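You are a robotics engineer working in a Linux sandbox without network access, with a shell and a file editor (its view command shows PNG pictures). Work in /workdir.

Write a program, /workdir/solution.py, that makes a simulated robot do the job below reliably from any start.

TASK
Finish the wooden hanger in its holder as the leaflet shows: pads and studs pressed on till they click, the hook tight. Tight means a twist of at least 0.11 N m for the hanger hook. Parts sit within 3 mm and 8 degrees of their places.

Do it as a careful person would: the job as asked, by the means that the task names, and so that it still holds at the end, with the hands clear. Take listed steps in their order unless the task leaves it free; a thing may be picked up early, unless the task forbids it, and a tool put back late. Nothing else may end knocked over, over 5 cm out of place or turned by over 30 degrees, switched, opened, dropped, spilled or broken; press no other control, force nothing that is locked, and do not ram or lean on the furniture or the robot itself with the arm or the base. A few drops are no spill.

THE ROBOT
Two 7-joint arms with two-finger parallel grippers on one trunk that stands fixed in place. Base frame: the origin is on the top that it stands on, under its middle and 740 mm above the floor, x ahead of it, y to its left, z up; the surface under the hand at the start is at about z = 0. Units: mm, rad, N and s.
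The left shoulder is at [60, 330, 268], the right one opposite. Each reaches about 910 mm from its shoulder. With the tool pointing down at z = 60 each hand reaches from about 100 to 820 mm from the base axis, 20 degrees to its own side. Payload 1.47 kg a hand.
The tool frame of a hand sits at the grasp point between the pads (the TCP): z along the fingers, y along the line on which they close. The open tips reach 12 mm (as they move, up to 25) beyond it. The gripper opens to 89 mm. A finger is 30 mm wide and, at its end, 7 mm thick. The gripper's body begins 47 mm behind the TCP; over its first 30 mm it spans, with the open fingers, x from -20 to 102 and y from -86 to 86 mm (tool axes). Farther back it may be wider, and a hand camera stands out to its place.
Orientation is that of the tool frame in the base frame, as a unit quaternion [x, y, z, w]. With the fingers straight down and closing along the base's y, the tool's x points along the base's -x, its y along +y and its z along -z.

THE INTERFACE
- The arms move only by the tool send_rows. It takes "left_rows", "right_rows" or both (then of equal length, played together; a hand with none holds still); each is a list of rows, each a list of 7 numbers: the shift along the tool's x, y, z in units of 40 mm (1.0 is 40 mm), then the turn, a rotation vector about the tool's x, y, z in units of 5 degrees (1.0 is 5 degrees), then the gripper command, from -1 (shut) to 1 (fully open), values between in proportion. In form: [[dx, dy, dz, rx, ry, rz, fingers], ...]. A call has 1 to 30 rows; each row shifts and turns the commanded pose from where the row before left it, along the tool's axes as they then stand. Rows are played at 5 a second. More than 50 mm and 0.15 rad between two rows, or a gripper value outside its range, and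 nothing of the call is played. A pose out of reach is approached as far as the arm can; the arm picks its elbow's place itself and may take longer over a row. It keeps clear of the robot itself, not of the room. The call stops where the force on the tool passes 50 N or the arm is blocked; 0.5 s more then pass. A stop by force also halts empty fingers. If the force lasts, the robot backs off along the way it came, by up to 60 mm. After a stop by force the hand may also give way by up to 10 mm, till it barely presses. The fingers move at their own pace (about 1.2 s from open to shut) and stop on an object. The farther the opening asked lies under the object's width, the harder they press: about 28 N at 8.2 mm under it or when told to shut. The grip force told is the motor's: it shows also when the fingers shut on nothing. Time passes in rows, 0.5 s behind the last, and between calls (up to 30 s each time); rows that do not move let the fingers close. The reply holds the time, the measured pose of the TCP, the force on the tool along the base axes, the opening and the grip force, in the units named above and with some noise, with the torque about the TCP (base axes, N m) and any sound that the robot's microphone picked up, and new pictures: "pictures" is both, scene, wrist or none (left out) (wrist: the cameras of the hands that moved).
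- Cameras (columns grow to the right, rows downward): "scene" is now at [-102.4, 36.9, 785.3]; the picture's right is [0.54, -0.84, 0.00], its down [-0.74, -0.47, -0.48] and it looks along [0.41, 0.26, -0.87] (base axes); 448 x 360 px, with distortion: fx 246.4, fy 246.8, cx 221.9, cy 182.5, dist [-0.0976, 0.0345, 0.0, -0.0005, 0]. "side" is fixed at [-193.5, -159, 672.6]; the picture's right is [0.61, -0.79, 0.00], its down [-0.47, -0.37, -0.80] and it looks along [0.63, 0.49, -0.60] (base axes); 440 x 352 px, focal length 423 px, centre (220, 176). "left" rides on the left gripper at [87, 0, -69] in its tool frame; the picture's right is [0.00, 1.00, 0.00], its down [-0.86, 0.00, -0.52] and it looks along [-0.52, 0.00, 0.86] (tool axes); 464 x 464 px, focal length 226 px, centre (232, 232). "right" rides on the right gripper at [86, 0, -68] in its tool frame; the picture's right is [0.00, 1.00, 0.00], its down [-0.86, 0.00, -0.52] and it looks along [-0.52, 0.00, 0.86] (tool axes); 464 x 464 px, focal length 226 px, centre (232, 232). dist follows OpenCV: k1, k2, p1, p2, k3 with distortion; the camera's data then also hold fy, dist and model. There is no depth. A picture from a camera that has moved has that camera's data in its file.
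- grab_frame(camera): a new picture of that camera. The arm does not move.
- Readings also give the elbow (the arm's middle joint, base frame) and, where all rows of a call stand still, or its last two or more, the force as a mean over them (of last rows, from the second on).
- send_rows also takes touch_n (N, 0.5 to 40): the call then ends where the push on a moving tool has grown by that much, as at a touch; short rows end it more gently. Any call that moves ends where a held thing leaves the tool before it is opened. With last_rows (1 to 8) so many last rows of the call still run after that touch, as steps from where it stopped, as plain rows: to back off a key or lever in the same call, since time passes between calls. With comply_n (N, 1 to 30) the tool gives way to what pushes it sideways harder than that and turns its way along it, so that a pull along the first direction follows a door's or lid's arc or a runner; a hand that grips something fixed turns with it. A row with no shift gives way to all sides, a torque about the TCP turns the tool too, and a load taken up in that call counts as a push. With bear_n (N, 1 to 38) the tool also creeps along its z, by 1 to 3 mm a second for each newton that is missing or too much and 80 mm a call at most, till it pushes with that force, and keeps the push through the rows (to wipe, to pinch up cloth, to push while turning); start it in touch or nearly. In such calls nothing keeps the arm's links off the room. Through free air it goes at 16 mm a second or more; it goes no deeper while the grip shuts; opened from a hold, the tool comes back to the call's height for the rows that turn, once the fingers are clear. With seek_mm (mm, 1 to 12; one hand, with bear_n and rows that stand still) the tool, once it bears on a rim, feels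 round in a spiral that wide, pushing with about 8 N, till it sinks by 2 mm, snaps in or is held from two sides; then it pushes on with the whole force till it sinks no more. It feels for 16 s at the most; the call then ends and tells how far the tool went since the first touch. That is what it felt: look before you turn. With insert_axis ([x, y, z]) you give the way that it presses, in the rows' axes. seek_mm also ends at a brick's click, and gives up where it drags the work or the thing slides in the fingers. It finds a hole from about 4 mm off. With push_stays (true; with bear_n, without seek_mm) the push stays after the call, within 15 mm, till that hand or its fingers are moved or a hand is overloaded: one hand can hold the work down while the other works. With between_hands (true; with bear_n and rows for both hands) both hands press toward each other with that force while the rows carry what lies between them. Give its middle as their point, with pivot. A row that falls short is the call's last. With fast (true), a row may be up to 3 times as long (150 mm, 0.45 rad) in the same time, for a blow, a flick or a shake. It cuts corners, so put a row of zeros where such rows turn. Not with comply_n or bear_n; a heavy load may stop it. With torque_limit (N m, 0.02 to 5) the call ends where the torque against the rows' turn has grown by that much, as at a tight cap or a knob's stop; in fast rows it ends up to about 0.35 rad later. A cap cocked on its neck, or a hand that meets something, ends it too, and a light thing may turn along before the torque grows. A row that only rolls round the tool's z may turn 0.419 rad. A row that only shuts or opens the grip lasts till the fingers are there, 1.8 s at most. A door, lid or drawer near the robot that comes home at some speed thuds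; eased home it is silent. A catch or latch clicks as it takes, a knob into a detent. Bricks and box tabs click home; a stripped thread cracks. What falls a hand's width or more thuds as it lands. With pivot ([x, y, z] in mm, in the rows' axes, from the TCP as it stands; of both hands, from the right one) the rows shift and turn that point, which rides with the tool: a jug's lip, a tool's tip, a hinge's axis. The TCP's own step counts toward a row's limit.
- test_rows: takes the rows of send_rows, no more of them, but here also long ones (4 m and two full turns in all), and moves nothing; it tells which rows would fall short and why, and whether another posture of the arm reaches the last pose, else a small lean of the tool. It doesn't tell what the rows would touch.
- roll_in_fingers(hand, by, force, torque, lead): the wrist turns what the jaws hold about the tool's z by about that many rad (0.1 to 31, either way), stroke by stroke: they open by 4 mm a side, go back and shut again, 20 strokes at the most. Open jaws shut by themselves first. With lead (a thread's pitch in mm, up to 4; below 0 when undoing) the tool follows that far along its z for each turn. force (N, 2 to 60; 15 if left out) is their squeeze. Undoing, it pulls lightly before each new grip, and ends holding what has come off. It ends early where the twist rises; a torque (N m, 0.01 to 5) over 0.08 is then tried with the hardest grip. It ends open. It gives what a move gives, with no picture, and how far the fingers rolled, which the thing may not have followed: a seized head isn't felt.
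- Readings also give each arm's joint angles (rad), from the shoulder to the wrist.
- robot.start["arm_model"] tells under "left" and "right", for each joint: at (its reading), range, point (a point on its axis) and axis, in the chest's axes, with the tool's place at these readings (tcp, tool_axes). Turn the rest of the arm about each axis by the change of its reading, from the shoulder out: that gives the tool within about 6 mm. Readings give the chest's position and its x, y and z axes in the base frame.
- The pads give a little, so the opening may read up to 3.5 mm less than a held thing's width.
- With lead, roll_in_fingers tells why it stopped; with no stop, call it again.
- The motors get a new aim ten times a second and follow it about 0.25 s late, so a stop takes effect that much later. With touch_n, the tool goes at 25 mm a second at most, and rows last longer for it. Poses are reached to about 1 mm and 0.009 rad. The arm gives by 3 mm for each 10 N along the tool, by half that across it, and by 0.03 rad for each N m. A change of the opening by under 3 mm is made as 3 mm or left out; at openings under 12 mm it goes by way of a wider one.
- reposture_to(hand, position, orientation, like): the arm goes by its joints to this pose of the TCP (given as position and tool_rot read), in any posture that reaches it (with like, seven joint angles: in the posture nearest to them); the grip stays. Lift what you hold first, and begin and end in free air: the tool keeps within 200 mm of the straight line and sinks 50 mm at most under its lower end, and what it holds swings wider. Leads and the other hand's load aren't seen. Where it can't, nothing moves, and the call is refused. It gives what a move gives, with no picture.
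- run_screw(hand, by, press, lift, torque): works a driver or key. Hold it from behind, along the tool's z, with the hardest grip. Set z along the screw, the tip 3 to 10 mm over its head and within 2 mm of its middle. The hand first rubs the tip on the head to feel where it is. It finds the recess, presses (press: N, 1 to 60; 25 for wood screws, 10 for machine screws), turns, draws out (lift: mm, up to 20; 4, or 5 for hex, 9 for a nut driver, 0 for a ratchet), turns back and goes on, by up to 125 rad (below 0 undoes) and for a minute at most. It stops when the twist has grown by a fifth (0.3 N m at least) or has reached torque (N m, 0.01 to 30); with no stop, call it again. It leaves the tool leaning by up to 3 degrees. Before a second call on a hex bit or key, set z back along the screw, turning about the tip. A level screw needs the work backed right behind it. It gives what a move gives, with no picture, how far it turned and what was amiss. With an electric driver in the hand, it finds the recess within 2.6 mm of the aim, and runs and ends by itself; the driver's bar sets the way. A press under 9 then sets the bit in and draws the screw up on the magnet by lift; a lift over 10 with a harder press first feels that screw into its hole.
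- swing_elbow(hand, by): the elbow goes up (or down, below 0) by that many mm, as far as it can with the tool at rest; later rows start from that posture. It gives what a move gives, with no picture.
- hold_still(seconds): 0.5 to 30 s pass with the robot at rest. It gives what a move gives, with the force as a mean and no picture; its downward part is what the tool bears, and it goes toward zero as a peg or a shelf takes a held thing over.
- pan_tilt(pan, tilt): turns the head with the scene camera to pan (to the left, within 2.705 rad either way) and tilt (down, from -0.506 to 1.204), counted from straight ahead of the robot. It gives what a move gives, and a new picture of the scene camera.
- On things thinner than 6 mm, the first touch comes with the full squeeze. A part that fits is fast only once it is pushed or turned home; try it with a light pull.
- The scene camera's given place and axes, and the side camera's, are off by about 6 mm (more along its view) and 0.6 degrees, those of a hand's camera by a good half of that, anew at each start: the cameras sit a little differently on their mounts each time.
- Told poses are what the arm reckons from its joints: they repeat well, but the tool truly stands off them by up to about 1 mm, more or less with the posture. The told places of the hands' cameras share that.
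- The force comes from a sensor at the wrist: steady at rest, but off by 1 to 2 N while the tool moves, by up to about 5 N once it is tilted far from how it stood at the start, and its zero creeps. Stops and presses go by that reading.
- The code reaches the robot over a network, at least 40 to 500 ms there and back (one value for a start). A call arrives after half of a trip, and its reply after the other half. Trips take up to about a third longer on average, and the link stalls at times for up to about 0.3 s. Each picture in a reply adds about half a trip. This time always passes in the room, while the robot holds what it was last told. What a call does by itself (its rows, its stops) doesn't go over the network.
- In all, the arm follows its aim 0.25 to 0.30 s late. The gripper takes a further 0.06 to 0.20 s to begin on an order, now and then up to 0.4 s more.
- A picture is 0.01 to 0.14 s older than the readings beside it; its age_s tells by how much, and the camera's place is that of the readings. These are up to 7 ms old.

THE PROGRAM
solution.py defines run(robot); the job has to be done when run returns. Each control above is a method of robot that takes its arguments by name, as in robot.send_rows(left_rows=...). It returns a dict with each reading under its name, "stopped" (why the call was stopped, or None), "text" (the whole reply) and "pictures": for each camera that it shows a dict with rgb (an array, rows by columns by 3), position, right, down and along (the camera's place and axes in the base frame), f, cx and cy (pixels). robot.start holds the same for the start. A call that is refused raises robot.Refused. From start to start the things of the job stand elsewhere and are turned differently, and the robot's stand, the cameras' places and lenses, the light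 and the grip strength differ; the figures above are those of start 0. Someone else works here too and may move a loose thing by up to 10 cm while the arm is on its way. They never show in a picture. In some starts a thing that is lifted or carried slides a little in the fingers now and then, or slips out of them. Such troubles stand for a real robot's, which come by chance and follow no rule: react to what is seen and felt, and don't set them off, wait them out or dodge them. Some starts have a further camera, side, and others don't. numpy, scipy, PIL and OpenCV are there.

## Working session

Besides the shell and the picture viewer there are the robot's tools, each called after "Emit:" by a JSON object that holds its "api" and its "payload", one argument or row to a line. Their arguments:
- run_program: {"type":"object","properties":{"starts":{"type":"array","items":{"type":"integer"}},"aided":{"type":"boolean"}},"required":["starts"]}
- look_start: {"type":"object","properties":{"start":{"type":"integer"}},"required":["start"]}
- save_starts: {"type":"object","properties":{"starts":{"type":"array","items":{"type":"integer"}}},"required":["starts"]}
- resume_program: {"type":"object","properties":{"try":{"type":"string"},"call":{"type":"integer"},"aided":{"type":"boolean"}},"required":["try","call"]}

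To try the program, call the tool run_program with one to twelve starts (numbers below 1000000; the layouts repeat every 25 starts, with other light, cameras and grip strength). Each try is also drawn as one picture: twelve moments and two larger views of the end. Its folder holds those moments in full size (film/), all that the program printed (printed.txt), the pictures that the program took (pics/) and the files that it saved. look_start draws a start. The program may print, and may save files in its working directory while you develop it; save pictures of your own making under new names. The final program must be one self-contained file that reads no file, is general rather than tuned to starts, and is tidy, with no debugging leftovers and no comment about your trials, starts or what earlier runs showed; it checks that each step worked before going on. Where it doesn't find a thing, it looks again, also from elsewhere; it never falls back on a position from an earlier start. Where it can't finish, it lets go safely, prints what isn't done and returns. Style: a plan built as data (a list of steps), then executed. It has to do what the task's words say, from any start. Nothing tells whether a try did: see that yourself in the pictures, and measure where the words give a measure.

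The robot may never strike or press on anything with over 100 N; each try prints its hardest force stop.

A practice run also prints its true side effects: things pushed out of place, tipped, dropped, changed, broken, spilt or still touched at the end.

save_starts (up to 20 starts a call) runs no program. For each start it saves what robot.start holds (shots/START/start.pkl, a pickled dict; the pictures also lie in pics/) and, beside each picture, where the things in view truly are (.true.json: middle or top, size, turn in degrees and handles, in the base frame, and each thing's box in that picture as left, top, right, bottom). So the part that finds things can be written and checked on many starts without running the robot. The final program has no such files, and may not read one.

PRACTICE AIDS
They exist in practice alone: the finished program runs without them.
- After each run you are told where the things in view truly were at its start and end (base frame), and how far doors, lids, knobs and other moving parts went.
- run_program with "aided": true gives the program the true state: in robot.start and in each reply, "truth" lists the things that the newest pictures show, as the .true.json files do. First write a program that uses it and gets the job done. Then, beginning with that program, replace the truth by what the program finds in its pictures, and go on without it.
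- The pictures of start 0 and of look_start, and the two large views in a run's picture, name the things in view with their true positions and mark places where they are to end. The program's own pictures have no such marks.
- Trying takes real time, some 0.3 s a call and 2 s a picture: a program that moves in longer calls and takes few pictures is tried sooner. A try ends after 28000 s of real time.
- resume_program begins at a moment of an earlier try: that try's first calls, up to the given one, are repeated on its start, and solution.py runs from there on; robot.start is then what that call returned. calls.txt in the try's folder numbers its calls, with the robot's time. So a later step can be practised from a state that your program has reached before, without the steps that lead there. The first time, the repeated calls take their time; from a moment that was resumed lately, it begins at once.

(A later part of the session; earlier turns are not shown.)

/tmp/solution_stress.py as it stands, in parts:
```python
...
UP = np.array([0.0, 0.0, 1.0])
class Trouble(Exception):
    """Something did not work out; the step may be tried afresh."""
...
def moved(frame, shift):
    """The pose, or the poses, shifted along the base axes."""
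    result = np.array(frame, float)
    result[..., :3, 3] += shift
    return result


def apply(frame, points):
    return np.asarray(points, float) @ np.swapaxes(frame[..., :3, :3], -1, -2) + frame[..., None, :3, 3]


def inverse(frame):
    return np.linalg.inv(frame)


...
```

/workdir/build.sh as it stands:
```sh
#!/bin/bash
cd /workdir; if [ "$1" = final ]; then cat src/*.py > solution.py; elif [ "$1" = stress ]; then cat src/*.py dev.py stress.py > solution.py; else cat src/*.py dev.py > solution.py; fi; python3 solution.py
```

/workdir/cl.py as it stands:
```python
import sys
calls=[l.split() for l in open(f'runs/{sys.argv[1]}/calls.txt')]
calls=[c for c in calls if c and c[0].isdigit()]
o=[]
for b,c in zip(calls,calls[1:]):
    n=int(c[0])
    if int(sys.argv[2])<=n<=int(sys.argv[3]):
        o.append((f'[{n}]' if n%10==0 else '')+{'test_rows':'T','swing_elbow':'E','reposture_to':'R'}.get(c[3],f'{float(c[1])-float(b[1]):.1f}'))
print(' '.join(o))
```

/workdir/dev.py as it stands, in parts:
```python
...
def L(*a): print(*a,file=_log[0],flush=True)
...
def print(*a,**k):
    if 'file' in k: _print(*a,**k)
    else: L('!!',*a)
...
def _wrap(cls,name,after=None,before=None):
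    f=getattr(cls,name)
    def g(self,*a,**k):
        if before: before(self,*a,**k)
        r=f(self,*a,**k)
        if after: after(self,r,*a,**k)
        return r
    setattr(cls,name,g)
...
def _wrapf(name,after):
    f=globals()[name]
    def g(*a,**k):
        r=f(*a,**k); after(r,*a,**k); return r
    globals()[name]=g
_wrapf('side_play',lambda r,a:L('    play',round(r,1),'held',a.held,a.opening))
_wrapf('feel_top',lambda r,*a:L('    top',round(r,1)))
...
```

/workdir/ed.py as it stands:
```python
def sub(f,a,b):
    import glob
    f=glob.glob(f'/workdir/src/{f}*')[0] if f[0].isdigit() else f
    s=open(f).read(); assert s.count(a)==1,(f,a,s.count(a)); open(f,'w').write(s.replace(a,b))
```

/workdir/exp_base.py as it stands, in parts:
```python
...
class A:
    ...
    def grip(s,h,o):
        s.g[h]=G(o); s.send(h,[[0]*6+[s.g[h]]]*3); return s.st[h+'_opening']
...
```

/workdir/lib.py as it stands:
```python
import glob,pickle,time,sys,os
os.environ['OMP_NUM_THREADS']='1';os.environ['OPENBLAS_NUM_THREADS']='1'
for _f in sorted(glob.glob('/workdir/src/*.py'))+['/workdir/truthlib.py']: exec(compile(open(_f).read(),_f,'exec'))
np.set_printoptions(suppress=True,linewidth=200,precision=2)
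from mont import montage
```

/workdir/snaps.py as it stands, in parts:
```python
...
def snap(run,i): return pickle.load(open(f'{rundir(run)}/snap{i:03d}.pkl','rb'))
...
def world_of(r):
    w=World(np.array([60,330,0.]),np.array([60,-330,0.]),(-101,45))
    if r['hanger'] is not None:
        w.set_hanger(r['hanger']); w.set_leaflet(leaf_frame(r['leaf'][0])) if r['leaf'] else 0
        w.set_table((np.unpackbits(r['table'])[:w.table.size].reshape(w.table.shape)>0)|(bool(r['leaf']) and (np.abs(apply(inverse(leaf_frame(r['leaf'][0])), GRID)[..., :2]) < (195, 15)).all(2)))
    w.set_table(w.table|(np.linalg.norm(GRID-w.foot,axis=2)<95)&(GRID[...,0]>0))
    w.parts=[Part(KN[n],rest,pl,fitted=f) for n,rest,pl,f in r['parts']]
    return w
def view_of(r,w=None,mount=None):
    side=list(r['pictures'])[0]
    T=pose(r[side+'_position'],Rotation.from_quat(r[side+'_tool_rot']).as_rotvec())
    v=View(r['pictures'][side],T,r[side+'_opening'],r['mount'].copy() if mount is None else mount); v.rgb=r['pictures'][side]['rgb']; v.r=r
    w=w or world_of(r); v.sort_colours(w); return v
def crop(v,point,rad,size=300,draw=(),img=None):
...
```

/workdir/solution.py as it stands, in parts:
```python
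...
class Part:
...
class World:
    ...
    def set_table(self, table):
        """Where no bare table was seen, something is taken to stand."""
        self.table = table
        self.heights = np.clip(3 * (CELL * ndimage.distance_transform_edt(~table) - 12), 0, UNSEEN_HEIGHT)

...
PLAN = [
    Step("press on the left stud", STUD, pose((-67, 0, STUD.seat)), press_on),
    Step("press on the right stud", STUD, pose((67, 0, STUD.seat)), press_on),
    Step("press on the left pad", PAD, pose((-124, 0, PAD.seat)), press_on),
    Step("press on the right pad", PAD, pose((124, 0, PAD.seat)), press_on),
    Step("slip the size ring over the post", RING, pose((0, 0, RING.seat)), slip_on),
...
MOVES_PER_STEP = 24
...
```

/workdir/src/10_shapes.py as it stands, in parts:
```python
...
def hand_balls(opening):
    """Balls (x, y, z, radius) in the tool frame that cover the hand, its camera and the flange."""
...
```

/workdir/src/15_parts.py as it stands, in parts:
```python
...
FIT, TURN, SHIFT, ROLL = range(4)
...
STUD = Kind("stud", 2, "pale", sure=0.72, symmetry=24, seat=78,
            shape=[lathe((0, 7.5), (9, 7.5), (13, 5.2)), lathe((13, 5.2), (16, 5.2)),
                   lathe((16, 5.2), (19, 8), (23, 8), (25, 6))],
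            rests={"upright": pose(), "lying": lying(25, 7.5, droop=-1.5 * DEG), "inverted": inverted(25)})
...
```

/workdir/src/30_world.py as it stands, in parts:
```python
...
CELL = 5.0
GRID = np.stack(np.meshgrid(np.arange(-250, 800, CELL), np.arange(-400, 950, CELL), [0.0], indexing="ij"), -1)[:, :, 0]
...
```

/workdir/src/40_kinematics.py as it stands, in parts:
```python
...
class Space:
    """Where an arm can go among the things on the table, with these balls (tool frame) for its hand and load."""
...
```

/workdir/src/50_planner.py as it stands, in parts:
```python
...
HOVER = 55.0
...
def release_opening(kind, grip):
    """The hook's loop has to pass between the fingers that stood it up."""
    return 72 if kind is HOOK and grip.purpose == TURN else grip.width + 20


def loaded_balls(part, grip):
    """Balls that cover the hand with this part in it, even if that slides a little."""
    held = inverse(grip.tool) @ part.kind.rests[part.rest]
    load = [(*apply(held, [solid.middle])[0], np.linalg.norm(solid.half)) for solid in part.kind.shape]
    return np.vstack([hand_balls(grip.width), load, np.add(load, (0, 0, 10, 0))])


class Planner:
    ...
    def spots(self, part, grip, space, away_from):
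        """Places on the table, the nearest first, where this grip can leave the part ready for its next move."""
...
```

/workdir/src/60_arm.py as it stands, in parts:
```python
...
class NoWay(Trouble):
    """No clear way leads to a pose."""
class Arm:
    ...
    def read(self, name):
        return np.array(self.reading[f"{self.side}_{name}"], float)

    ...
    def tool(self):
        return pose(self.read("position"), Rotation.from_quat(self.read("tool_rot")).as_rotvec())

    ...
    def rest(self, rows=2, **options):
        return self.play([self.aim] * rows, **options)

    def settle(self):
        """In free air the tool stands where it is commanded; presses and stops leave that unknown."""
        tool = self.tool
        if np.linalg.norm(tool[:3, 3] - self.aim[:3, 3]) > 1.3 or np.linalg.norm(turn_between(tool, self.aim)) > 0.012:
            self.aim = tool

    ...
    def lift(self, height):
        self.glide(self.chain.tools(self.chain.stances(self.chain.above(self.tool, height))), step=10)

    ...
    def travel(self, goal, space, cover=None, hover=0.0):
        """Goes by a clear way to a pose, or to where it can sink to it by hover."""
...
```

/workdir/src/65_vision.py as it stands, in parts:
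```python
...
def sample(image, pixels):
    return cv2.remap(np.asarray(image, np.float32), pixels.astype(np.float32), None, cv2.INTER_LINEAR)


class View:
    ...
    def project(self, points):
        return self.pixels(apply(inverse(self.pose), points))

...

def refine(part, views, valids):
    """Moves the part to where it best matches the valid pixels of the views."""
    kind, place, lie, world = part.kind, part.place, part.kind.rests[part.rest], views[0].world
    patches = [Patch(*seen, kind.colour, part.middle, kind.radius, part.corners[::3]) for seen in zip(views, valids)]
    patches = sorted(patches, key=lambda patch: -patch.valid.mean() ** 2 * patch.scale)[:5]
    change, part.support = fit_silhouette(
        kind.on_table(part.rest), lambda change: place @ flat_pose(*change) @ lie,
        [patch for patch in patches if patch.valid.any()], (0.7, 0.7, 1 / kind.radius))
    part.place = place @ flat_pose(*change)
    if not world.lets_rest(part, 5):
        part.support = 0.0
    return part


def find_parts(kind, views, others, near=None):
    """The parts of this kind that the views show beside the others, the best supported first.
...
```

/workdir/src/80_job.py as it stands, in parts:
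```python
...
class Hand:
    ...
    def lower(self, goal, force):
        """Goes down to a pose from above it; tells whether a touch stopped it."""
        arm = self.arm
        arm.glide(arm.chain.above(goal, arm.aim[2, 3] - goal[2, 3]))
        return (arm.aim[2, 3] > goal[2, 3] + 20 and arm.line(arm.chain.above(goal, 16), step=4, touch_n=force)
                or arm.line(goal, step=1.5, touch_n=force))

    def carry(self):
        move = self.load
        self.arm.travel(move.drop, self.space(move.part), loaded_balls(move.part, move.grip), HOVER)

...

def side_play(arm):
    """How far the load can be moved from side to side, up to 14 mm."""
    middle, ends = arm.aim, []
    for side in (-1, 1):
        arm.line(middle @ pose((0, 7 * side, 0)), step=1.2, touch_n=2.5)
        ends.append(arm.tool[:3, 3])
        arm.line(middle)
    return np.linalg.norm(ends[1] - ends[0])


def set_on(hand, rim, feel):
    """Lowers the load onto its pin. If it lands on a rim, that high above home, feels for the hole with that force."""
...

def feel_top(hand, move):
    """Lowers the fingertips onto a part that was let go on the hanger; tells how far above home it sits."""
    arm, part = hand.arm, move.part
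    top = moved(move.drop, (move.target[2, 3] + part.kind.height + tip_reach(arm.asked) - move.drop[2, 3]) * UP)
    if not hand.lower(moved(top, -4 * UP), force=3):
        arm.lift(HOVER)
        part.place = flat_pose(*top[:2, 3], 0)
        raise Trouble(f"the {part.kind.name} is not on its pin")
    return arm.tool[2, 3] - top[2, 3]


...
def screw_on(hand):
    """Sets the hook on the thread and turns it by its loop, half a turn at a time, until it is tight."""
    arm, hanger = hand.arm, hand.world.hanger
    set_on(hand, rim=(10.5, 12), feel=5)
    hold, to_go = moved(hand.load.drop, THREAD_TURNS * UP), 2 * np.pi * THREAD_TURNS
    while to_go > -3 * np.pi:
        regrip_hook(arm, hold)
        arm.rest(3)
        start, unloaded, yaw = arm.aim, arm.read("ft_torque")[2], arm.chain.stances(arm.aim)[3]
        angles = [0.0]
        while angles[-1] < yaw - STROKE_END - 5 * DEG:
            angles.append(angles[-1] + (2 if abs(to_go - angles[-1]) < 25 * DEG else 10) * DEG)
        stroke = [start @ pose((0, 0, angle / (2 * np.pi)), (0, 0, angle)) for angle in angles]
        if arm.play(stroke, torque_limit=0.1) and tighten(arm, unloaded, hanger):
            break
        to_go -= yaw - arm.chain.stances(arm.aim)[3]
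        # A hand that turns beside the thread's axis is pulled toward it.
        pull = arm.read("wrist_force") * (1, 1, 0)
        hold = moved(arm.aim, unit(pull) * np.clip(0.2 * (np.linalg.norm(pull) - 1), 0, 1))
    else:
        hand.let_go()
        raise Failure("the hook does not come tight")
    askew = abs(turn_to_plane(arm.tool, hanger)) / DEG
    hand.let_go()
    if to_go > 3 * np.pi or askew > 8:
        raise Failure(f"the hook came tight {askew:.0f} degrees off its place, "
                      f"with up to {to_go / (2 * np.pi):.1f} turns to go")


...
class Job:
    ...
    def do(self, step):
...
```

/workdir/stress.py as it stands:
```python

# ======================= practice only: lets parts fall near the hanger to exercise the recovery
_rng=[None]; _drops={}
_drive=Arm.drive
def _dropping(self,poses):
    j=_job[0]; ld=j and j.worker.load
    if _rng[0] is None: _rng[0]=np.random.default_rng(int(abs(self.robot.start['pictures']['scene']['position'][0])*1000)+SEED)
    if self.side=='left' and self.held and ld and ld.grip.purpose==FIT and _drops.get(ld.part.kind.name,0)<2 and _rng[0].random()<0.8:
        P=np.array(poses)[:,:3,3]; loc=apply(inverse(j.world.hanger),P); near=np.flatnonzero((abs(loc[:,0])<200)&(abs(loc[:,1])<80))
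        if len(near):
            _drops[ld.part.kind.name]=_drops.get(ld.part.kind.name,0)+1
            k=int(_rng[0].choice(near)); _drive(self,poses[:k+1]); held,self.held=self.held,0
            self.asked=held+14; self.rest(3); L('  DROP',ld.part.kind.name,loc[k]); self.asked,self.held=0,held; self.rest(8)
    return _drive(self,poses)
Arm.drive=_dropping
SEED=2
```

```bash
cd /workdir && python3 - <<'E'
from ed import sub
import re
s=open('src/80_job.py').read()
a=s.index('def side_play'); b=s.index('def feel_top')
s=s[:a]+'''def set_on(hand, rim, feel, lowest=-np.inf):
    """Lowers the load onto its pin. If it lands on a rim, that high above home, feels for the hole with that force.

    A load that stops too high or too low is taken away again, unless a light pull shows that it has caught.
    """
    arm, name, seat = hand.arm, hand.load.part.kind.name, hand.load.drop
    weight = arm.weigh()
    if abs(arm.opening - arm.held) > 0.55:
        raise Trouble(f"the {name} has slid in the fingers")
    hand.lower(moved(seat, -3 * UP), force=2.5)
    for width in (4, 5, 6):
        landing, height = arm.tool, arm.tool[2, 3] - seat[2, 3]
        if not min(rim) - 2.5 < height < max(rim) + 3.5:
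            break
        arm.rest(3, bear_n=feel, seek_mm=width)
        if arm.tool[2, 3] > landing[2, 3] - 1:
            arm.lift(8)
            hand.lower(moved(landing, -(height + 3) * UP), force=2.5)
    landing, height = arm.tool, arm.tool[2, 3] - seat[2, 3]
    if not lowest < height < min(rim) - 2.5:
        arm.lift(10)
        if arm.weigh() < weight + 0.6:
            arm.lift(HOVER - 10)
            raise Trouble(f"the {name} stopped {height:.1f} mm above home")
        hand.lower(landing, force=2.5)


'''+s[b:]
open('src/80_job.py','w').write(s)
sub('80','set_on(hand, rim=(10.5, 12), feel=5)','set_on(hand, rim=(10.5, 12), feel=5, lowest=1.2)')
sub('60','''    def settle(self):''','''    def weigh(self):
        self.rest(4)
        return -self.read("mean force")[2]

    def settle(self):''')
sub('65','''def refine(part, views, valids):''','''def shows_bore(part, patches):
    """Whether most of the patches show a dark hole in the middle of a standing part's top."""
    top = apply(part.place, [(x, y, part.kind.height) for x in np.arange(-2.5, 3) for y in np.arange(-2.5, 3)])
    votes = 0
    for patch in patches:
        pixels = patch.view.project(top)[None]
        if sample(patch.valid, pixels - patch.corner).min() > 0.99:
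            votes += patch.scale * np.sign(np.ptp(sample(patch.view.tones[..., 2], pixels)) - 0.55)
    return votes > 0


def refine(part, views, valids):''')
sub('65','''        part.support = 0.0
    return part
''','''        part.support = 0.0
    elif kind is STUD and part.rest != "lying" and shows_bore(part, patches) != (part.rest == "inverted"):
        part.support *= 0.9
    return part
''')
sub('dev.py','''_wrapf('side_play',lambda r,a:L('    play',round(r,1),'held',a.held,a.opening))''','''_wrap(Arm,'weigh',lambda a,r:L('    play',round(r,1),'held',a.held,a.opening))''')
E
./build.sh; awk 'length>120' src/*.py; cat snaps.py
```

```text
from lib import *
def fp(T): return np.r_[T[:2,3],azimuth(T[:,0])/DEG]
KN={k.name:k for k in (STUD,PAD,RING,HOOK)}
def rundir(n): return sorted(glob.glob(f'/workdir/runs/{n}*'))[0] if isinstance(n,str) else sorted(glob.glob(f'/workdir/runs/{n:03d}_*'))[0]
def snap(run,i): return pickle.load(open(f'{rundir(run)}/snap{i:03d}.pkl','rb'))
def leaf_frame(C):
    a,b=sorted(C[np.abs(C[:,2]-2)<0.1],key=lambda p:-p[1]); return flat_pose(*(a+b)[:2]/2,azimuth(b-a))
def world_of(r):
    w=World(np.array([60,330,0.]),np.array([60,-330,0.]),(-101,45))
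    if r['hanger'] is not None:
        w.set_hanger(r['hanger']); w.set_leaflet(leaf_frame(r['leaf'][0])) if r['leaf'] else 0
        w.set_table((np.unpackbits(r['table'])[:w.table.size].reshape(w.table.shape)>0)|(bool(r['leaf']) and (np.abs(apply(inverse(leaf_frame(r['leaf'][0])), GRID)[..., :2]) < (195, 15)).all(2)))
    w.set_table(w.table|(np.linalg.norm(GRID-w.foot,axis=2)<95)&(GRID[...,0]>0))
    w.parts=[Part(KN[n],rest,pl,fitted=f) for n,rest,pl,f in r['parts']]
    return w
def view_of(r,w=None,mount=None):
    side=list(r['pictures'])[0]
    T=pose(r[side+'_position'],Rotation.from_quat(r[side+'_tool_rot']).as_rotvec())
    v=View(r['pictures'][side],T,r[side+'_opening'],r['mount'].copy() if mount is None else mount); v.rgb=r['pictures'][side]['rgb']; v.r=r
    w=w or world_of(r); v.sort_colours(w); return v
def crop(v,point,rad,size=300,draw=(),img=None):
    c=v.project([point])[0]; h=rad*v.scale(point); k=size/(2*h)
    M=np.array([[k,0,size/2-k*c[0]],[0,k,size/2-k*c[1]]])
    im=cv2.warpAffine(v.rgb if img is None else img,M,(size,size),flags=cv2.INTER_CUBIC)
    if im.ndim==2: im=np.dstack([np.clip(im*200+50,0,255).astype('u1')]*3)
    im=np.ascontiguousarray(im)
    for n,(shape,frame) in enumerate(draw):
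        m=np.zeros((size,size),'u1')
        for s in shape:
            P=v.project(apply(frame,s.corners))@M[:,:2].T+M[:,2]
            cv2.fillConvexPoly(m,cv2.convexHull(np.rint(P).astype('i4')),255)
        cv2.drawContours(im,cv2.findContours(m,cv2.RETR_LIST,cv2.CHAIN_APPROX_NONE)[0],-1,[(255,0,0),(0,90,255),(0,200,0)][n%3],1)
    return im
```

```bash
cd /workdir && cat > t10.py <<'E'
from snaps import *
import re,random,time
random.seed(1); cases=[]
for d in sorted(glob.glob('runs/0[3-5]*')):
    try: lines=open(d+'/log.txt').read().split('\n')
    except: continue
    for l in lines:
        m=re.match(r' see \[([^\]]*)\] True stud (upright|inverted|lying) \[([^\]]*)\]',l)
        if m:
            hot=m[2]=='inverted' or l.strip().endswith('180)') or ('051_start90' in d and m[1][:2] in('16','17'))
            if random.random()<(0.6 if hot else 0.05): cases.append((d[5:],m))
t0=time.time(); res={}
for d,m in cases:
    if time.time()-t0>500: break
    x,y,_=map(float,m[3].split()); S=[snap(d,int(n)) for n in m[1].split(',')]; w=world_of(S[-1]); V=[view_of(s,w) for s in S]
    tilt=None; z=13
    for s in S:
        for t in s.get('truth',[]):
            if 'stud' in t['name'] and np.hypot(t['centre'][0]-x,t['centre'][1]-y)<8: tilt=t['tilt']; z=t['centre'][2]
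    f=find_parts(STUD,V,[p for p in w.parts if p.kind is not STUD or p.fitted],np.array([x,y,z]))
    key=(None if tilt is None else round(tilt/90)*90,m[2],f[0].rest if f else None,bool(f and f[0].doubtful)); res.setdefault(key,[]).append(round(f[0].support,2) if f else 0)
for k,v in res.items(): print(k,len(v),min(v))
E
python3 t10.py
```

```text
(0, 'upright', 'upright', False) 19 0.74
(90, 'lying', 'lying', False) 44 0.74
(None, 'inverted', 'inverted', False) 9 0.79
(None, 'lying', 'lying', True) 1 0.12
(180, 'inverted', 'inverted', False) 14 0.76
(180, 'upright', 'inverted', False) 3 0.72
(180, 'inverted', 'inverted', True) 1 0.77
(90, 'lying', 'lying', True) 3 0.82
```

Emit:
{"api": "run_program", "payload": {
  "starts": [90,82],
  "aided": true
}}

```text
start 90: the program ran to its end; ended at 4480 s after 4307 calls; force stops 0; side effects: none; picture: runs/054_start90/film.png
truly, at the start (base frame, mm): size ring middle [144.0, 481.0, 8.0], turned 131.0 degrees; shoulder pad middle [251.0, 233.0, 15.0], turned -144.0 degrees; strap stud middle [406.0, 486.0, 8.0], turned -56.0 degrees; shoulder pad middle [259.0, 387.0, 15.0], turned -61.0 degrees; strap stud middle [201.0, 298.0, 8.0], turned 63.0 degrees; hanger hook middle [165.0, 162.0, 7.0], turned -122.0 degrees; small blue t-shirt middle [417.0, -172.0, 24.0], its own corners (two of the hem, then the upper outer ends) [[397.0, -153.0, 2.0], [350.0, -113.0, 3.0], [370.0, -102.0, 4.0], [477.0, -211.0, 1.0]], the middle of its top edge [410.0, -53.0, 2.0], 26% lying open; small wooden hanger middle [346.0, 352.0, 75.0], turned -83.0 degrees; hanger leaflet middle [555.0, 382.0, 133.0], turned -87.0 degrees
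truly, at the end (base frame, mm): size ring middle [347.0, 352.0, 118.0], turned 119.0 degrees; shoulder pad middle [332.0, 475.0, 53.0], turned -84.0 degrees; strap stud middle [339.0, 418.0, 91.0], turned -177.0 degrees; shoulder pad middle [359.0, 228.0, 53.0], turned 96.0 degrees; strap stud middle [353.0, 285.0, 91.0], turned -6.0 degrees; hanger hook middle [346.0, 352.0, 167.0], turned -82.0 degrees; folded orange t-shirt middle [428.0, -515.0, 30.0], turned -82.0 degrees; folded white t-shirt middle [436.0, -521.0, 10.0], turned -85.0 degrees; small blue t-shirt middle [417.0, -172.0, 24.0], its own corners (two of the hem, then the upper outer ends) [[397.0, -153.0, 2.0], [350.0, -113.0, 3.0], [370.0, -102.0, 4.0], [477.0, -211.0, 1.0]], the middle of its top edge [410.0, -53.0, 2.0], 26% lying open

start 82: the program ran to its end; ended at 1428 s after 776 calls; force stops 0; side effects: none; picture: runs/054_start82/film.png
truly, at the start (base frame, mm): size ring middle [280.0, 299.0, 8.0], turned 162.0 degrees; shoulder pad middle [211.0, 188.0, 15.0], turned -2.0 degrees; strap stud middle [417.0, 252.0, 8.0], turned -122.0 degrees; shoulder pad middle [231.0, 316.0, 15.0], turned -2.0 degrees; strap stud middle [363.0, 52.0, 8.0], turned 34.0 degrees; hanger hook middle [332.0, 439.0, 7.0], turned -27.0 degrees; hanger leaflet middle [610.0, 101.0, 133.0], turned -112.0 degrees; small wooden hanger middle [467.0, 259.0, 75.0], turned -102.0 degrees; small blue t-shirt middle [367.0, -261.0, 24.0], its own corners (two of the hem, then the upper outer ends) [[354.0, -235.0, 2.0], [323.0, -183.0, 3.0], [345.0, -179.0, 4.0], [412.0, -316.0, 1.0]], the middle of its top edge [399.0, -145.0, 2.0], 26% lying open
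truly, at the end (base frame, mm): size ring middle [467.0, 259.0, 118.0], turned 74.0 degrees; shoulder pad middle [440.0, 138.0, 53.0], turned 77.0 degrees; strap stud middle [482.0, 324.0, 91.0], turned 132.0 degrees; shoulder pad middle [494.0, 380.0, 53.0], turned 77.0 degrees; strap stud middle [453.0, 193.0, 91.0], turned 2.0 degrees; hanger hook middle [468.0, 259.0, 167.0], turned -102.0 degrees; folded orange t-shirt middle [268.0, -589.0, 30.0], turned -101.0 degrees; small blue t-shirt middle [367.0, -261.0, 24.0], its own corners (two of the hem, then the upper outer ends) [[354.0, -235.0, 2.0], [323.0, -183.0, 3.0], [345.0, -179.0, 4.0], [412.0, -316.0, 1.0]], the middle of its top edge [399.0, -145.0, 2.0], 26% lying open; folded white t-shirt middle [273.0, -597.0, 10.0], turned -104.0 degrees
```

```bash
cd /workdir && python3 sm.py 054 | sed 's/ veto left/v/g; s/ short left/s/g'
```

```text
82: <94 93 86 93 92 79>|Sst|Tst|Fst p0.3/0.0 s(0.,1.,0.9) c22|Tst x|Fst p0.4/0.0 s(0.4,0.,1.6) c28|Spa|Fpa p0.6/0.0 s(1.5,-0.3,0.6) c27|Spa|Fpa !SLIP|Spa|Fpa !SLIP|Spa|Tpa|Tpa !SLIP x x|Tpa|Tpa|Fpa p0.5/0.0 s(-1.9,-0.7,0.9) c23|Fsi p0.3/0.0 s(-2.1,1.6,-0.1)|Sho|Tho|Fho !SLIP rp|Fho p0.5/0.0 TIGHT True 0.29 -0.5 !he_hanger_is_finished. cpu 260
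90: <95 94 84 92 92 79>|Sst|Tst|Fst p0.2/0.0 s(-0.2,-0.4,0.6) c29vv|Sst|Tst|Fst p0.2/0.0 s(-1.4,-0.3,0.7) c17|Spa|Fpa !SLIP x x x x !pad_is_not_where_it_was|Spa|Fpa p0.1/0.0 s(-1.6,-1.6,2.5) c17 <71 85 73> rp rpvvvvvvvvvvvvvvvvvvvvvvvvvvvvvv|Spa rp rpssssssss !lear_way_for_the_arm rp rp rpvvvvvvvvvvvvvvvvvvvvvvvvvvvvvvvvvvvvvvvvvvvvvvvvvvvvvvvvvvvvvvvvvvvvvvvvvvvvvvvvvvvvvvvvvvvvvvvvvvvvvv veto right rp|RSpa reposture right !lear_way_for_the_arm rp rp rpvvvvvvvvvvvvvvvvvvvvvvvvvvvvvvvvvvvvvv|Spa rp rp !lear_way_for_the_arm rp rpvvvvvvvvvvvvvvvvvvvvvvvvvvvvvvvvvvvvvvvvvvvvvvvvvvvvvvvvvvvvvvvvvvvvvvvvvvvvvvvvvvvvvvvvvvvvvvvvvvvvvvvvvvvvvvvvvvvvvvvvvvvvvv veto right veto right rp|RSpa reposture right !lear_way_for_the_arm rp rp rpvvvvvvvvvvvvvvvvvvvvvvvvvvvvvvvvvvvvvvvvvvvvvvvvvvvvvvvvvvvvvvvvvvvvvvvvvvvvvvvvvvvvvvvvvvvvvvvvvvvvvvvvvvvvvvvvvvvvvvvvvvv veto right veto right veto right veto right veto right veto right rp|RSpa reposture right !lear_way_for_the_arm rp rp rpvvvvvvvvvvvvvvvvvvvvvvvvvvvvvvvvvvvvvvvvvvvvvvvvvvvvvvvvvvvvvvvvvvvvvvvvvvvvvvvvvvvvvvvvvvvvvvvvvvvvvvvvvvvvvvvvvvvvvvvvvvvvvvvvvvvv veto right veto right rp|RSpa reposture right !lear_way_for_the_arm rp rp rpvvvvvvvvvvvvvvvvvvvvvvvvvvvvvvvvvvvvvvvvvvvvvvvvvvvvvvvvvvvvvvvvvvvvvvvvvvvvvvvvvvvvvvvvvvvvvvvvvvvvvvvvvvvvvvvvvvvvvvvvvvv veto right veto right veto right veto right veto right veto right veto right veto right veto right veto right veto right veto right veto right veto right veto right veto right veto right veto right veto right veto right veto right veto right veto right veto right veto right veto right veto right veto right veto right veto right veto right veto right veto right veto right veto right veto right !d_no_pad_that_the_fingers_ca rpvvvvvvvvvvvvvvvvvvvvvvvvv|Spa rpssssssss !lear_way_for_the_arm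 rp !lear_way_for_the_arm rp rp rpvvvvvvvvvvvvvvvvvvvvvvvvvvvvvvvvvvvvvvvvvvvvvvvvvvvvvvvvvvvvvvvvvvvvvvvvvvvvvvvvvvvvvvvvvvvvvvvvvvvvvvvvvvvvvvvvvv veto right veto right rp|RSpa reposture right !lear_way_for_the_arm rp rp rpvvvvvvvvvvvvvvvvvvvvvvvvvvvvvvvvvvvvvvvvvvvvvvvvvvvvvvvvvvvvvvvvvvvvvvvvvvvvvvvvvvvvvvvvvvvvvvvvvvvvvvvvvvvvvvvvvvvvvvvvvvvvvv veto right veto right veto right rp|RSpa reposture right !lear_way_for_the_arm rp rp rpvvvvvvvvvvvvvvvvvvvvvvvvvvvvvvvvvvvvvvvvvvvvvvvvvvvvvvvvvvvvvvvvvvvvvvvvvvvvvvvvvvvvvvvvvvvvvvvvvvvvvvvvvvvvvvvvvvvvvvvvvvv veto right veto right veto right rp|RSpa reposture right !lear_way_for_the_arm rp rp rpvvvvvvvvvvvvvvvvvvvvvvvvvvvvvvvvvvvvvvvvvvvvvvvvvvvvvvvvvvvvvvvvvvvvvvvvvvvvvvvvvvvvvvvvvvvvvvvvvvvvvvvvvvvvvvvvvv veto right veto right veto right veto right veto right veto right veto right veto right veto right veto right veto right veto right !d_no_pad_that_the_fingers_ca rpvvvvvvvvvvvvvvvvvvvvvvv|Spa rp !lear_way_for_the_arm rp rpvvvvvvvvvvvvvvvvvvvvvvvvvvvvvvvvvvvvvvvvvvvvvvvvvvvvvvvvvvvvvvvvvvvvvvvvvvvvvvvvvvvvvvvvvvvvvvvvvvvvvvvvvvvvvvvvvvvvvvvvvvvvvvvvvvvvvvvvvvvvvvvvvvvvvvvvvvvvvvvvvvvvvvvv rp|RSpa reposture right !lear_way_for_the_arm rp rp rpvvvvvvvvvvvvvvvvvvvvvvvvvvvvvvvvvvvvvvvvvvvvvvvvvvvvvvvvvvvvvvvvvvvvvvvvvvvvvvvvvvvvvvvvvvvvvvvvvvvvvvvvvvvvvvvvvvvvvvvvvvvvvvvvvvvvvvvvvvvvvvvvvvvvvvvvv veto right veto right veto right rp|RSpa reposture right !lear_way_for_the_arm rp rp rpvvvvvvvvvvvvvvvvvvvvvvvvvvvvvvvvvvvvvvvvvvvvvvvvvvvvvvvvvvvvvvvvvvvvvvvvvvvvvvvvvvvvvvvvvvvvvvvvvvvvvvvvvvvvvvvvvvvvvvvvvvvvvvvvvvvvvvvvvvvvvvvvvvvvvvvvvvvvvvvvvvvvvvvv veto right veto right veto right veto right rp|RSpa reposture right !lear_way_for_the_arm rp rp rpvvvvvvvvvvvvvvvvvvvvvvvvvvvvvvvvvvvvvvvvvvvvvvvvvvvvvvvvvvvvvvvvvvvvvvvvvvvvvvvvvvvvvvvvvvvvvvvvvvvvvvvvvvvvvvvvvvvvvvvvvvvvvvvvvvvvvvvvvvvvvvvvvvvvvvvvvvvvvvvvvv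 veto right veto right veto right veto right veto right rp|RSpa reposture right !lear_way_for_the_arm rp rp rpvvvvvvvvvvvvvvvvvvvvvvvvvvvvvvvvvvvvvvvvvvvvvvvvvvvvvvvvvvvvvvvvvvvvvvvvvvvvvvvvvvvvvvvvvvvvvvvvvvvvvvvvvvvvvvvvvvvvvvvvvvvvvvvvvvvvvvvvvvvvvvvvvvvvvvvvvvvvvvvvvv veto right veto right veto right veto right veto right veto right veto right veto right veto right veto right veto right veto right veto right veto right veto right veto right veto right veto right rp|RSpa short right short right short right reposture right !lear_way_for_the_arm rp rp rp rpvvvvvvvvvvvvvvvvvvvvvvvvvvvvvvvvvvvvvvvvvvvvvvvvvvvvvvvvvvvvvvvvvvvvvvvvvvvvvvvvvvvvvvvvvvvvvvvvvvvvvvvvvvvvvvvvvvvvvvvvvvvvvvvvvvvvvvvvvvvvvvvvvvvvvvvvvvvvvvvvvvvvv rp|RSpa short right short right short right reposture right rp x|Fpa p-0.0/0.0 s(-1.6,-0.9,2.5) c19|Ssi|Fsi p-0.2/0.0 s(0.,0.9,-0.1) x|Sho|Tho|Fho p-0.2/0.0 s(-0.8,0.1,3.2) TIGHT True 0.24 0.5 !he_hanger_is_finished. cpu 473
```

```bash
cd /workdir && grep -v veto runs/054_start90/log.txt | sed -n '/^parts.*0.71/,$p' | grep -v reposture | cut -c1-210 | awk 'NR<=22 || /^t=/' | head -50; grep "veto right" runs/054_start90/log.txt | head -12 | tr '\n' ' '
```

```text
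parts [47, 48, 49, 50, 51, 52, 53] pad upright [-87. 168.  20.] 0.71; size ring upright [144. 480.   6.] 0.85; hook lying right [165. 162. -31.] 0.73;
 see [54, 55] True pad upright [-86.7 168.4  22.2] 0.89  ([-87.0, 168.0, 15.0], -158.0, 0)
t=848.4 left SHIFT pad r208b-139z33y-109p38 w 42 60 -> r299b-79z33y-56p38 [135.  55. 135.]
 see [54, 55, 56] True pad upright [-86.1 168.   22.1] 0.9  ([-87.0, 168.0, 15.0], -158.0, 0)
  short left r299b-79z33y-56p38 of 16 16: the arm would meet the robot's body; short by 25.0 mm and 0.0 rad; no clear posture re goal r299b-79z33y-56p38
  short left r299b-79z33y-56p38 of 16 16: the arm would meet the robot's body; short by 25.0 mm and 0.0 rad; no clear posture re goal r299b-79z33y-56p38
  short left r299b-79z33y-56p38 of 22 22: the arm would meet the robot's body; short by 25.0 mm and 0.0 rad; no clear posture re goal r299b-79z33y-56p38
  short left r299b-79z33y-56p38 of 24 24: the arm would meet the robot's body; short by 25.0 mm and 0.0 rad; no clear posture re goal r299b-79z33y-56p38
  short left r299b-79z33y-56p38 of 20 20: the arm would meet the robot's body; short by 25.0 mm and 0.0 rad; no clear posture re goal r299b-79z33y-56p38
  short left r299b-79z33y-56p38 of 16 16: the arm would meet the robot's body; short by 25.0 mm and 0.0 rad; no clear posture re goal r299b-79z33y-56p38
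  short left r299b-79z33y-56p38 of 17 17: the arm would meet the robot's body; short by 25.0 mm and 0.0 rad; no clear posture re goal r299b-79z33y-56p38
  short left r299b-79z33y-56p38 of 22 22: the arm would meet the robot's body; short by 25.0 mm and 0.0 rad; no clear posture re goal r299b-79z33y-56p38
!! press on the right pad: no clear way for the arm
 see [57, 58] True pad upright [-86.8 169.   21.6] 0.87  ([-87.0, 169.0, 15.0], -159.0, 0)
t=1021.7 right SHIFT pad r544b107z33y5p30 w 42 60 -> r411b81z33y39p30 [135.  55.  30.]
!! press on the right pad: no clear way for the arm
 see [59, 60] True pad upright [-87.4 169.5  21.6] 0.89  ([-87.0, 169.0, 15.0], -159.0, 0)
t=1120.0 left SHIFT pad r209b-139z33y-110p38 w 42 60 -> r332b-80z33y-55p38 [135.  20. 135.]
 see [59, 60, 61] True pad upright [-87.1 168.9  20.5] 0.89  ([-87.0, 169.0, 15.0], -159.0, 0)
!! press on the right pad: no clear way for the arm
    touc2.5 [-0.4 -0.1  3.2] F [-0.1 -0.7  0.8] o 42.0   
 see [62, 63] True pad upright [-86.8 169.   21.2] 0.88  ([-87.0, 169.0, 15.0], -159.0, 0)
t=1061.1 right SHIFT pad r536b106z32y-6p23 w 48 66 -> r409b79z32y-0p23 [135.  55.   0.]
t=1472.4 right SHIFT pad r543b106z32y-6p23 w 48 66 -> r415b79z32y-0p23 [135.  55.   0.]
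t=1648.0 right SHIFT pad r548b107z33y4p23 w 42 60 -> r419b80z33y10p23 [135.  55.   0.]
t=1921.0 left SHIFT pad r208b-139z33y-111p38 w 42 50 -> r298b-79z33y-56p38 [135.  55. 135.]
t=2083.5 right SHIFT pad r547b107z33y6p27 w 42 60 -> r416b81z33y24p27 [135.  55.  15.]
t=2123.1 right SHIFT pad r536b106z32y-5p23 w 48 66 -> r406b79z32y-0p23 [135.  55.   0.]
t=2384.2 right SHIFT pad r543b106z32y-5p23 w 48 66 -> r413b79z32y-0p23 [135.  55.   0.]
t=2600.9 left SHIFT pad r209b-138z33y-110p38 w 42 60 -> r295b-78z33y-57p38 [135.  55. 135.]
t=2555.3 right SHIFT pad r545b107z33y5p30 w 42 60 -> r409b81z33y39p30 [135.  55.  30.]
t=2846.4 right SHIFT pad r551b107z33y5p30 w 42 60 -> r414b82z33y38p30 [135.  55.  30.]
t=3040.1 right SHIFT pad r537b106z32y-6p27 w 48 66 -> r407b79z32y14p27 [135.  55.  15.]
t=3419.9 right SHIFT pad r544b106z32y-6p27 w 48 66 -> r413b80z32y14p27 [135.  55.  15.]
t=3641.9 right SHIFT pad r545b106z31y-6p15 w 48 66 -> r415b79z31y-0p15 [135.  55.   0.]
t=3845.8 right SHIFT pad r535b106z32y5p15 w 42 60 -> r405b79z32y11p15 [135.  55.   0.]
t=3963.5 left FIT pad r283b-75z32y76p-0 w 36 56 -> r317b-19z70y-65p-0 [359.9 228.1 -83.5]
t=4037.1 left SHIFT size ring r176b61z30y-16p23 w 22 40 -> r328b-39z30y-6p23 [310. 125. -90.]
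t=4091.5 left FIT size ring r325b-40z28y55p-0 w 22 42 -> r287b4z138y92p-0 [345.9 351.3  81.5]
t=4160.8 left SHIFT hook r229b-54z28y24p8 w 22 40 -> r323b-50z28y95p8 [240.  55.  45.]
t=4216.6 left TURN hook r327b-55z26y101p-63 w 16 38 -> r325b-54z28y99p34 [240.  55. -45.]
t=4276.8 left FIT hook r328b-57z65y14p-0 w 4 40 -> r287b4z191y-78p-0 [345.9 351.3 -73.5]
  veto right r542b107z33y5p30 60   veto right r544b107z33y5p38 60   veto right r540b107z33y5p38 60   veto right r545b107z33y5p38 60   veto right r541b107z33y5p38 60   veto right r547b107z33y5p38 60   veto right r536b107z32y5p15 60   veto right r536b106z32y-6p38 66   veto right r534b106z32y-6p30 66   veto right r541b107z33y4p38 60   veto right r545b107z33y4p38 60   veto right r545b107z33y4p38 60 
```

```bash
cd /workdir && python3 - <<'E'
from ed import sub
sub('80','''    def carry(self):
        move = self.load
        self.arm.travel(move.drop, self.space(move.part), loaded_balls(move.part, move.grip), HOVER)
''','''    def carry(self):
        """Takes the load to just above its target. If no way leads to a spot on the table, another will do."""
        move, space = self.load, self.space(self.load.part)
        others = [] if move.grip.purpose == FIT else self.planner.spots(move.part, move.grip, space, move.target[:3, 3])
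        for target in itertools.chain([move.target], itertools.islice(others, 0, 40, 10)):
            move.target = target
            try:
                return self.arm.travel(move.drop, space, loaded_balls(move.part, move.grip), HOVER)
            except NoWay:
                continue
        raise NoWay(f"no clear way for the {move.part.kind.name}")
''')
sub('50','''        cover, later = hand_balls(release_opening(part.kind, grip)), Space(self.fitter, self.world, [part])
        for k in range(0, len(spots), 8):
''','''        cover, later = hand_balls(release_opening(part.kind, grip)), Space(self.fitter, self.world, [part])
        for k in range(0, len(spots), 8) if onward else ():
''')
E
./build.sh; awk 'length>120' src/*.py; awk '$2>835 && $2<850' runs/054_start90/calls.txt | tail -3; awk '$2>640 && $2<700' runs/054_start90/calls.txt | head -3; grep -n -B4 "^parts.*0.71" runs/054_start90/log.txt | cut -c1-120;  grep -A8 "slip at" runs/054_start90/log.txt | cut -c1-140
```

```text
462 849.0 s test_rows
463 849.2 s test_rows
464 849.4 s test_rows
344 642.5 s send_rows
345 643.8 s swing_elbow
346 644.1 s test_rows
57-    touc2.5 [-0.6  0.7  9.3] F [-0.2  0.1  0.2] o 36.0   
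58-    bear8 seek4 [-1.6 -1.6  2.5] F [-0.2 -0.3  1.2] o 36.0   it sank and bea 
59-    top 0.9
60-    touc32.5 [331.9 474.7  91.5] F [ 0.9 -3.2 17.1] o 0.0 snap  
61:parts [47, 48, 49, 50, 51, 52, 53] pad upright [-87. 168.  20.] 0.71; size ring upright [144. 480.   6.] 0.85; hook l
  slip at [338.2 215.2 239.1] r301b-22z239y-23p-0
 see [37] False blind ([251.0, 233.0, 15.0], -144.0, 0)
 see [38] False blind ([251.0, 233.0, 15.0], -144.0, 0)
 see [38] False pad upright [322.3 192.4   0. ] 0.93  ([251.0, 233.0, 15.0], -144.0, 0)
 see [39] False pad upright [322.3 192.4   0. ] 0.93  ([251.0, 233.0, 15.0], -144.0, 0)
!! press on the left pad: the pad is not where it was
 see [40, 41] True pad upright [250.9 234.4  36.3] 0.92  ([251.0, 233.0, 15.0], -144.0, 0)
t=584.4 left SHIFT pad r217b-27z32y-27p15 w 42 60 -> r278b-39z32y-21p15 [275. 160.  30.]
 see [40, 41, 42] True pad upright [250.1 234.7  36.4] 0.93  ([251.0, 233.0, 15.0], -144.0, 0)
```

```bash
cd /workdir && python3 cl.py 054_start90 355 400; cat >> solution.py <<'E'
_done=PLAN[:3]; PLAN[:]=PLAN[3:4]
def _pre(s):
    s.world.parts=[Part(st.kind,'upright',s.world.hanger@st.home,fitted=True) for st in _done]
_wrap(Eyes,'hanger_views',before=_pre)
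E
```

```text
1.2 T 0.9 1.6 1.2 [360]3.2 1.7 8.4 1.7 2.1 2.4 1.1 2.1 2.6 1.4 [370]1.3 1.5 1.7 2.2 1.2 T 4.8 E 1.2 2.5 [380]0.9 E T 3.1 1.0 T 3.1 E 1.1 0.9 [390]E T 3.2 E 1.2 0.9 E T 4.3 1.0 [400]T
```

Emit:
{"api": "resume_program", "payload": {
  "try": "054_start90",
  "call": 374,
  "aided": true
}}

```text
start 90: the program ran to its end; ended at 2959 s after 911 calls; force stops 0; side effects: none; picture: runs/055_start90/film.png
truly, at the start (base frame, mm): size ring middle [144.0, 481.0, 8.0], turned 131.0 degrees; shoulder pad middle [251.0, 233.0, 15.0], turned -144.0 degrees; strap stud middle [406.0, 486.0, 8.0], turned -56.0 degrees; shoulder pad middle [259.0, 387.0, 15.0], turned -61.0 degrees; strap stud middle [201.0, 298.0, 8.0], turned 63.0 degrees; hanger hook middle [165.0, 162.0, 7.0], turned -122.0 degrees; small blue t-shirt middle [417.0, -172.0, 24.0], its own corners (two of the hem, then the upper outer ends) [[397.0, -153.0, 2.0], [350.0, -113.0, 3.0], [370.0, -102.0, 4.0], [477.0, -211.0, 1.0]], the middle of its top edge [410.0, -53.0, 2.0], 26% lying open; small wooden hanger middle [346.0, 352.0, 75.0], turned -83.0 degrees; hanger leaflet middle [555.0, 382.0, 133.0], turned -87.0 degrees
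truly, at the end (base frame, mm): size ring middle [144.0, 481.0, 8.0], turned 131.0 degrees; shoulder pad middle [331.0, 475.0, 53.0], turned -83.0 degrees; strap stud middle [338.0, 419.0, 91.0], turned -177.0 degrees; shoulder pad middle [-87.0, 168.0, 15.0], turned -158.0 degrees; strap stud middle [354.0, 286.0, 91.0], turned -5.0 degrees; hanger hook middle [165.0, 162.0, 7.0], turned -122.0 degrees; folded orange t-shirt middle [428.0, -515.0, 30.0], turned -82.0 degrees; folded white t-shirt middle [436.0, -521.0, 10.0], turned -85.0 degrees; small blue t-shirt middle [417.0, -172.0, 24.0], its own corners (two of the hem, then the upper outer ends) [[397.0, -153.0, 2.0], [350.0, -113.0, 3.0], [370.0, -102.0, 4.0], [477.0, -211.0, 1.0]], the middle of its top edge [410.0, -53.0, 2.0], 26% lying open
```

```bash
cd /workdir && python3 sm.py 055 | sed 's/ veto left/v/g; s/ short left/s/g; s/ veto right/V/g' | tr -s 'vV' | cut -c1-900; grep "^t=" runs/055*/log.txt | head
```

```text
90: <84 78> <86 79> <86 78> !d_no_pad_that_the_fingers_ca <86 77> !d_no_pad_that_the_fingers_ca <85 77> !d_no_pad_that_the_fingers_ca <85 79> !d_no_pad_that_the_fingers_ca <86 75> !d_no_pad_that_the_fingers_ca <86 77> !d_no_pad_that_the_fingers_ca <86 78> !d_no_pad_that_the_fingers_ca <86 77> !d_no_pad_that_the_fingers_ca <85 79> !d_no_pad_that_the_fingers_ca <86 76> !d_no_pad_that_the_fingers_ca <85 78> !d_no_pad_that_the_fingers_ca <86 78> !d_no_pad_that_the_fingers_ca <86 77> !d_no_pad_that_the_fingers_ca <85 79> !d_no_pad_that_the_fingers_ca <86 76> !d_no_pad_that_the_fingers_ca <86 78> !d_no_pad_that_the_fingers_ca <85 77> !d_no_pad_that_the_fingers_ca <86 77> !d_no_pad_that_the_fingers_ca <85 80> !d_no_pad_that_the_fingers_ca <86 75> !d_no_pad_that_the_fingers_ca <86 78> !d_no_pad_that_the_fingers_ca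 <86 78> !d_no_pad_that_the_fingers_ca <86 77> !d_no_pad_that_the_fingers_ca <85 79
```

```bash
cd /workdir && ./build.sh && cp -r src src_bak_055 && cat > t11.py <<'E'
from snaps import *
from PIL import Image
P=np.array([-87,168,15.]); ims=[]
for run,rng in (('055',range(11,25)),('054_start90',range(47,54))):
    w=world_of(snap(run,rng[-1])); row=[]
    t=cv2.resize((w.table[::-1,::-1]*200).astype('u1'),None,fx=1,fy=1); t=np.dstack([t]*3)
    c=np.rint((P[:2]-GRID[0,0,:2])/CELL).astype(int); cv2.circle(t,(int(t.shape[1]-1-c[1]),int(t.shape[0]-1-c[0])),4,(255,0,0),1)
    row.append(cv2.resize(t,(330,256)))
    for n in rng:
        v=view_of(snap(run,n),w); px=v.project([P])[0]
        if (px>0).all() and (px<464).all() and apply(inverse(v.pose),[P])[0,2]>0:
            print(run,n,px.round(),'unhidden',v.unhidden[int(px[1]),int(px[0])],'plain',v.plain[int(px[1]),int(px[0])])
            if v.unhidden[int(px[1]),int(px[0])] and len(row)<4:
                im=v.rgb.copy(); im[~v.plain]=(im[~v.plain]*[.6,.6,1]).astype('u1'); row.append(crop(v,P,130,256,img=im))
    row+= [np.zeros((256,256,3),'u1')]*(4-len(row)); ims.append(np.hstack(row))
Image.fromarray(np.vstack(ims)).save('v/a.png')
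E
python3 t11.py
```

```text
055 11 [162. 357.] unhidden True plain False
055 12 [221. 398.] unhidden False plain False
055 13 [286. 385.] unhidden False plain False
055 14 [325. 336.] unhidden False plain False
055 18 [197. 359.] unhidden True plain False
055 19 [265. 376.] unhidden True plain False
055 20 [318. 338.] unhidden False plain False
055 21 [329. 273.] unhidden False plain False
054_start90 47 [162. 356.] unhidden True plain True
054_start90 48 [220. 398.] unhidden False plain False
054_start90 49 [287. 385.] unhidden False plain False
054_start90 50 [326. 337.] unhidden False plain False
```

View /workdir/v/a.png

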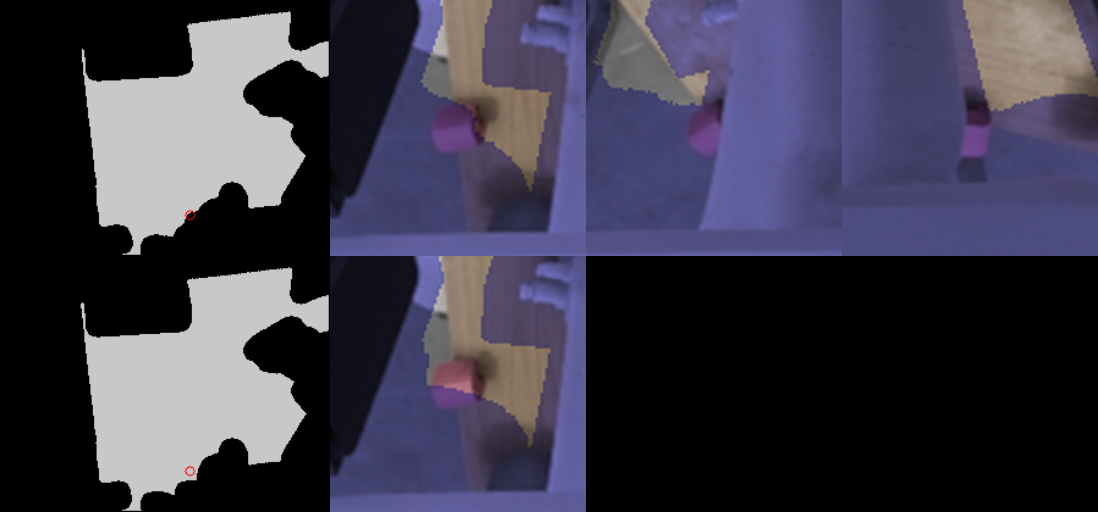

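```bash
cd /workdir && ./build.sh && python3 - <<'E'
import pickle,base64,zlib
s=pickle.load(open('runs/054_start90/snap047.pkl','rb'))
b=base64.b64encode(zlib.compress(s['table'].tobytes())).decode()
open('solution.py','a').write(f'''
import base64,zlib
_done=PLAN[:3]; PLAN[:]=PLAN[3:4]; MOVES_PER_STEP=4
def _pre(s):
    s.world.parts=[Part(st.kind,'upright',s.world.hanger@st.home,fitted=True) for st in _done]
    s.world.set_table(np.unpackbits(np.frombuffer(zlib.decompress(base64.b64decode("{b}")),'u1'))[:s.world.table.size].reshape(s.world.table.shape)>0)
_wrap(Eyes,'hanger_views',before=_pre)
''')
E
python3 solution.py
```

```text
(no output)
```

Emit:
{"api": "resume_program", "payload": {
  "try": "054_start90",
  "call": 374,
  "aided": true
}}

```text
start 90: the program ran to its end; ended at 1016 s after 194 calls; force stops 0; side effects: none; picture: runs/056_start90/film.png
truly, at the start (base frame, mm): size ring middle [144.0, 481.0, 8.0], turned 131.0 degrees; shoulder pad middle [251.0, 233.0, 15.0], turned -144.0 degrees; strap stud middle [406.0, 486.0, 8.0], turned -56.0 degrees; shoulder pad middle [259.0, 387.0, 15.0], turned -61.0 degrees; strap stud middle [201.0, 298.0, 8.0], turned 63.0 degrees; hanger hook middle [165.0, 162.0, 7.0], turned -122.0 degrees; small blue t-shirt middle [417.0, -172.0, 24.0], its own corners (two of the hem, then the upper outer ends) [[397.0, -153.0, 2.0], [350.0, -113.0, 3.0], [370.0, -102.0, 4.0], [477.0, -211.0, 1.0]], the middle of its top edge [410.0, -53.0, 2.0], 26% lying open; small wooden hanger middle [346.0, 352.0, 75.0], turned -83.0 degrees; hanger leaflet middle [555.0, 382.0, 133.0], turned -87.0 degrees
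truly, at the end (base frame, mm): size ring middle [144.0, 481.0, 8.0], turned 131.0 degrees; shoulder pad middle [332.0, 475.0, 53.0], turned -84.0 degrees; shoulder pad middle [359.0, 229.0, 53.0], turned -83.0 degrees; strap stud middle [353.0, 286.0, 91.0], turned -6.0 degrees; hanger hook middle [165.0, 162.0, 7.0], turned -122.0 degrees; folded orange t-shirt middle [428.0, -515.0, 30.0], turned -82.0 degrees; folded white t-shirt middle [436.0, -521.0, 10.0], turned -85.0 degrees; small blue t-shirt middle [417.0, -172.0, 24.0], its own corners (two of the hem, then the upper outer ends) [[397.0, -153.0, 2.0], [350.0, -113.0, 3.0], [370.0, -102.0, 4.0], [477.0, -211.0, 1.0]], the middle of its top edge [410.0, -53.0, 2.0], 26% lying open
```

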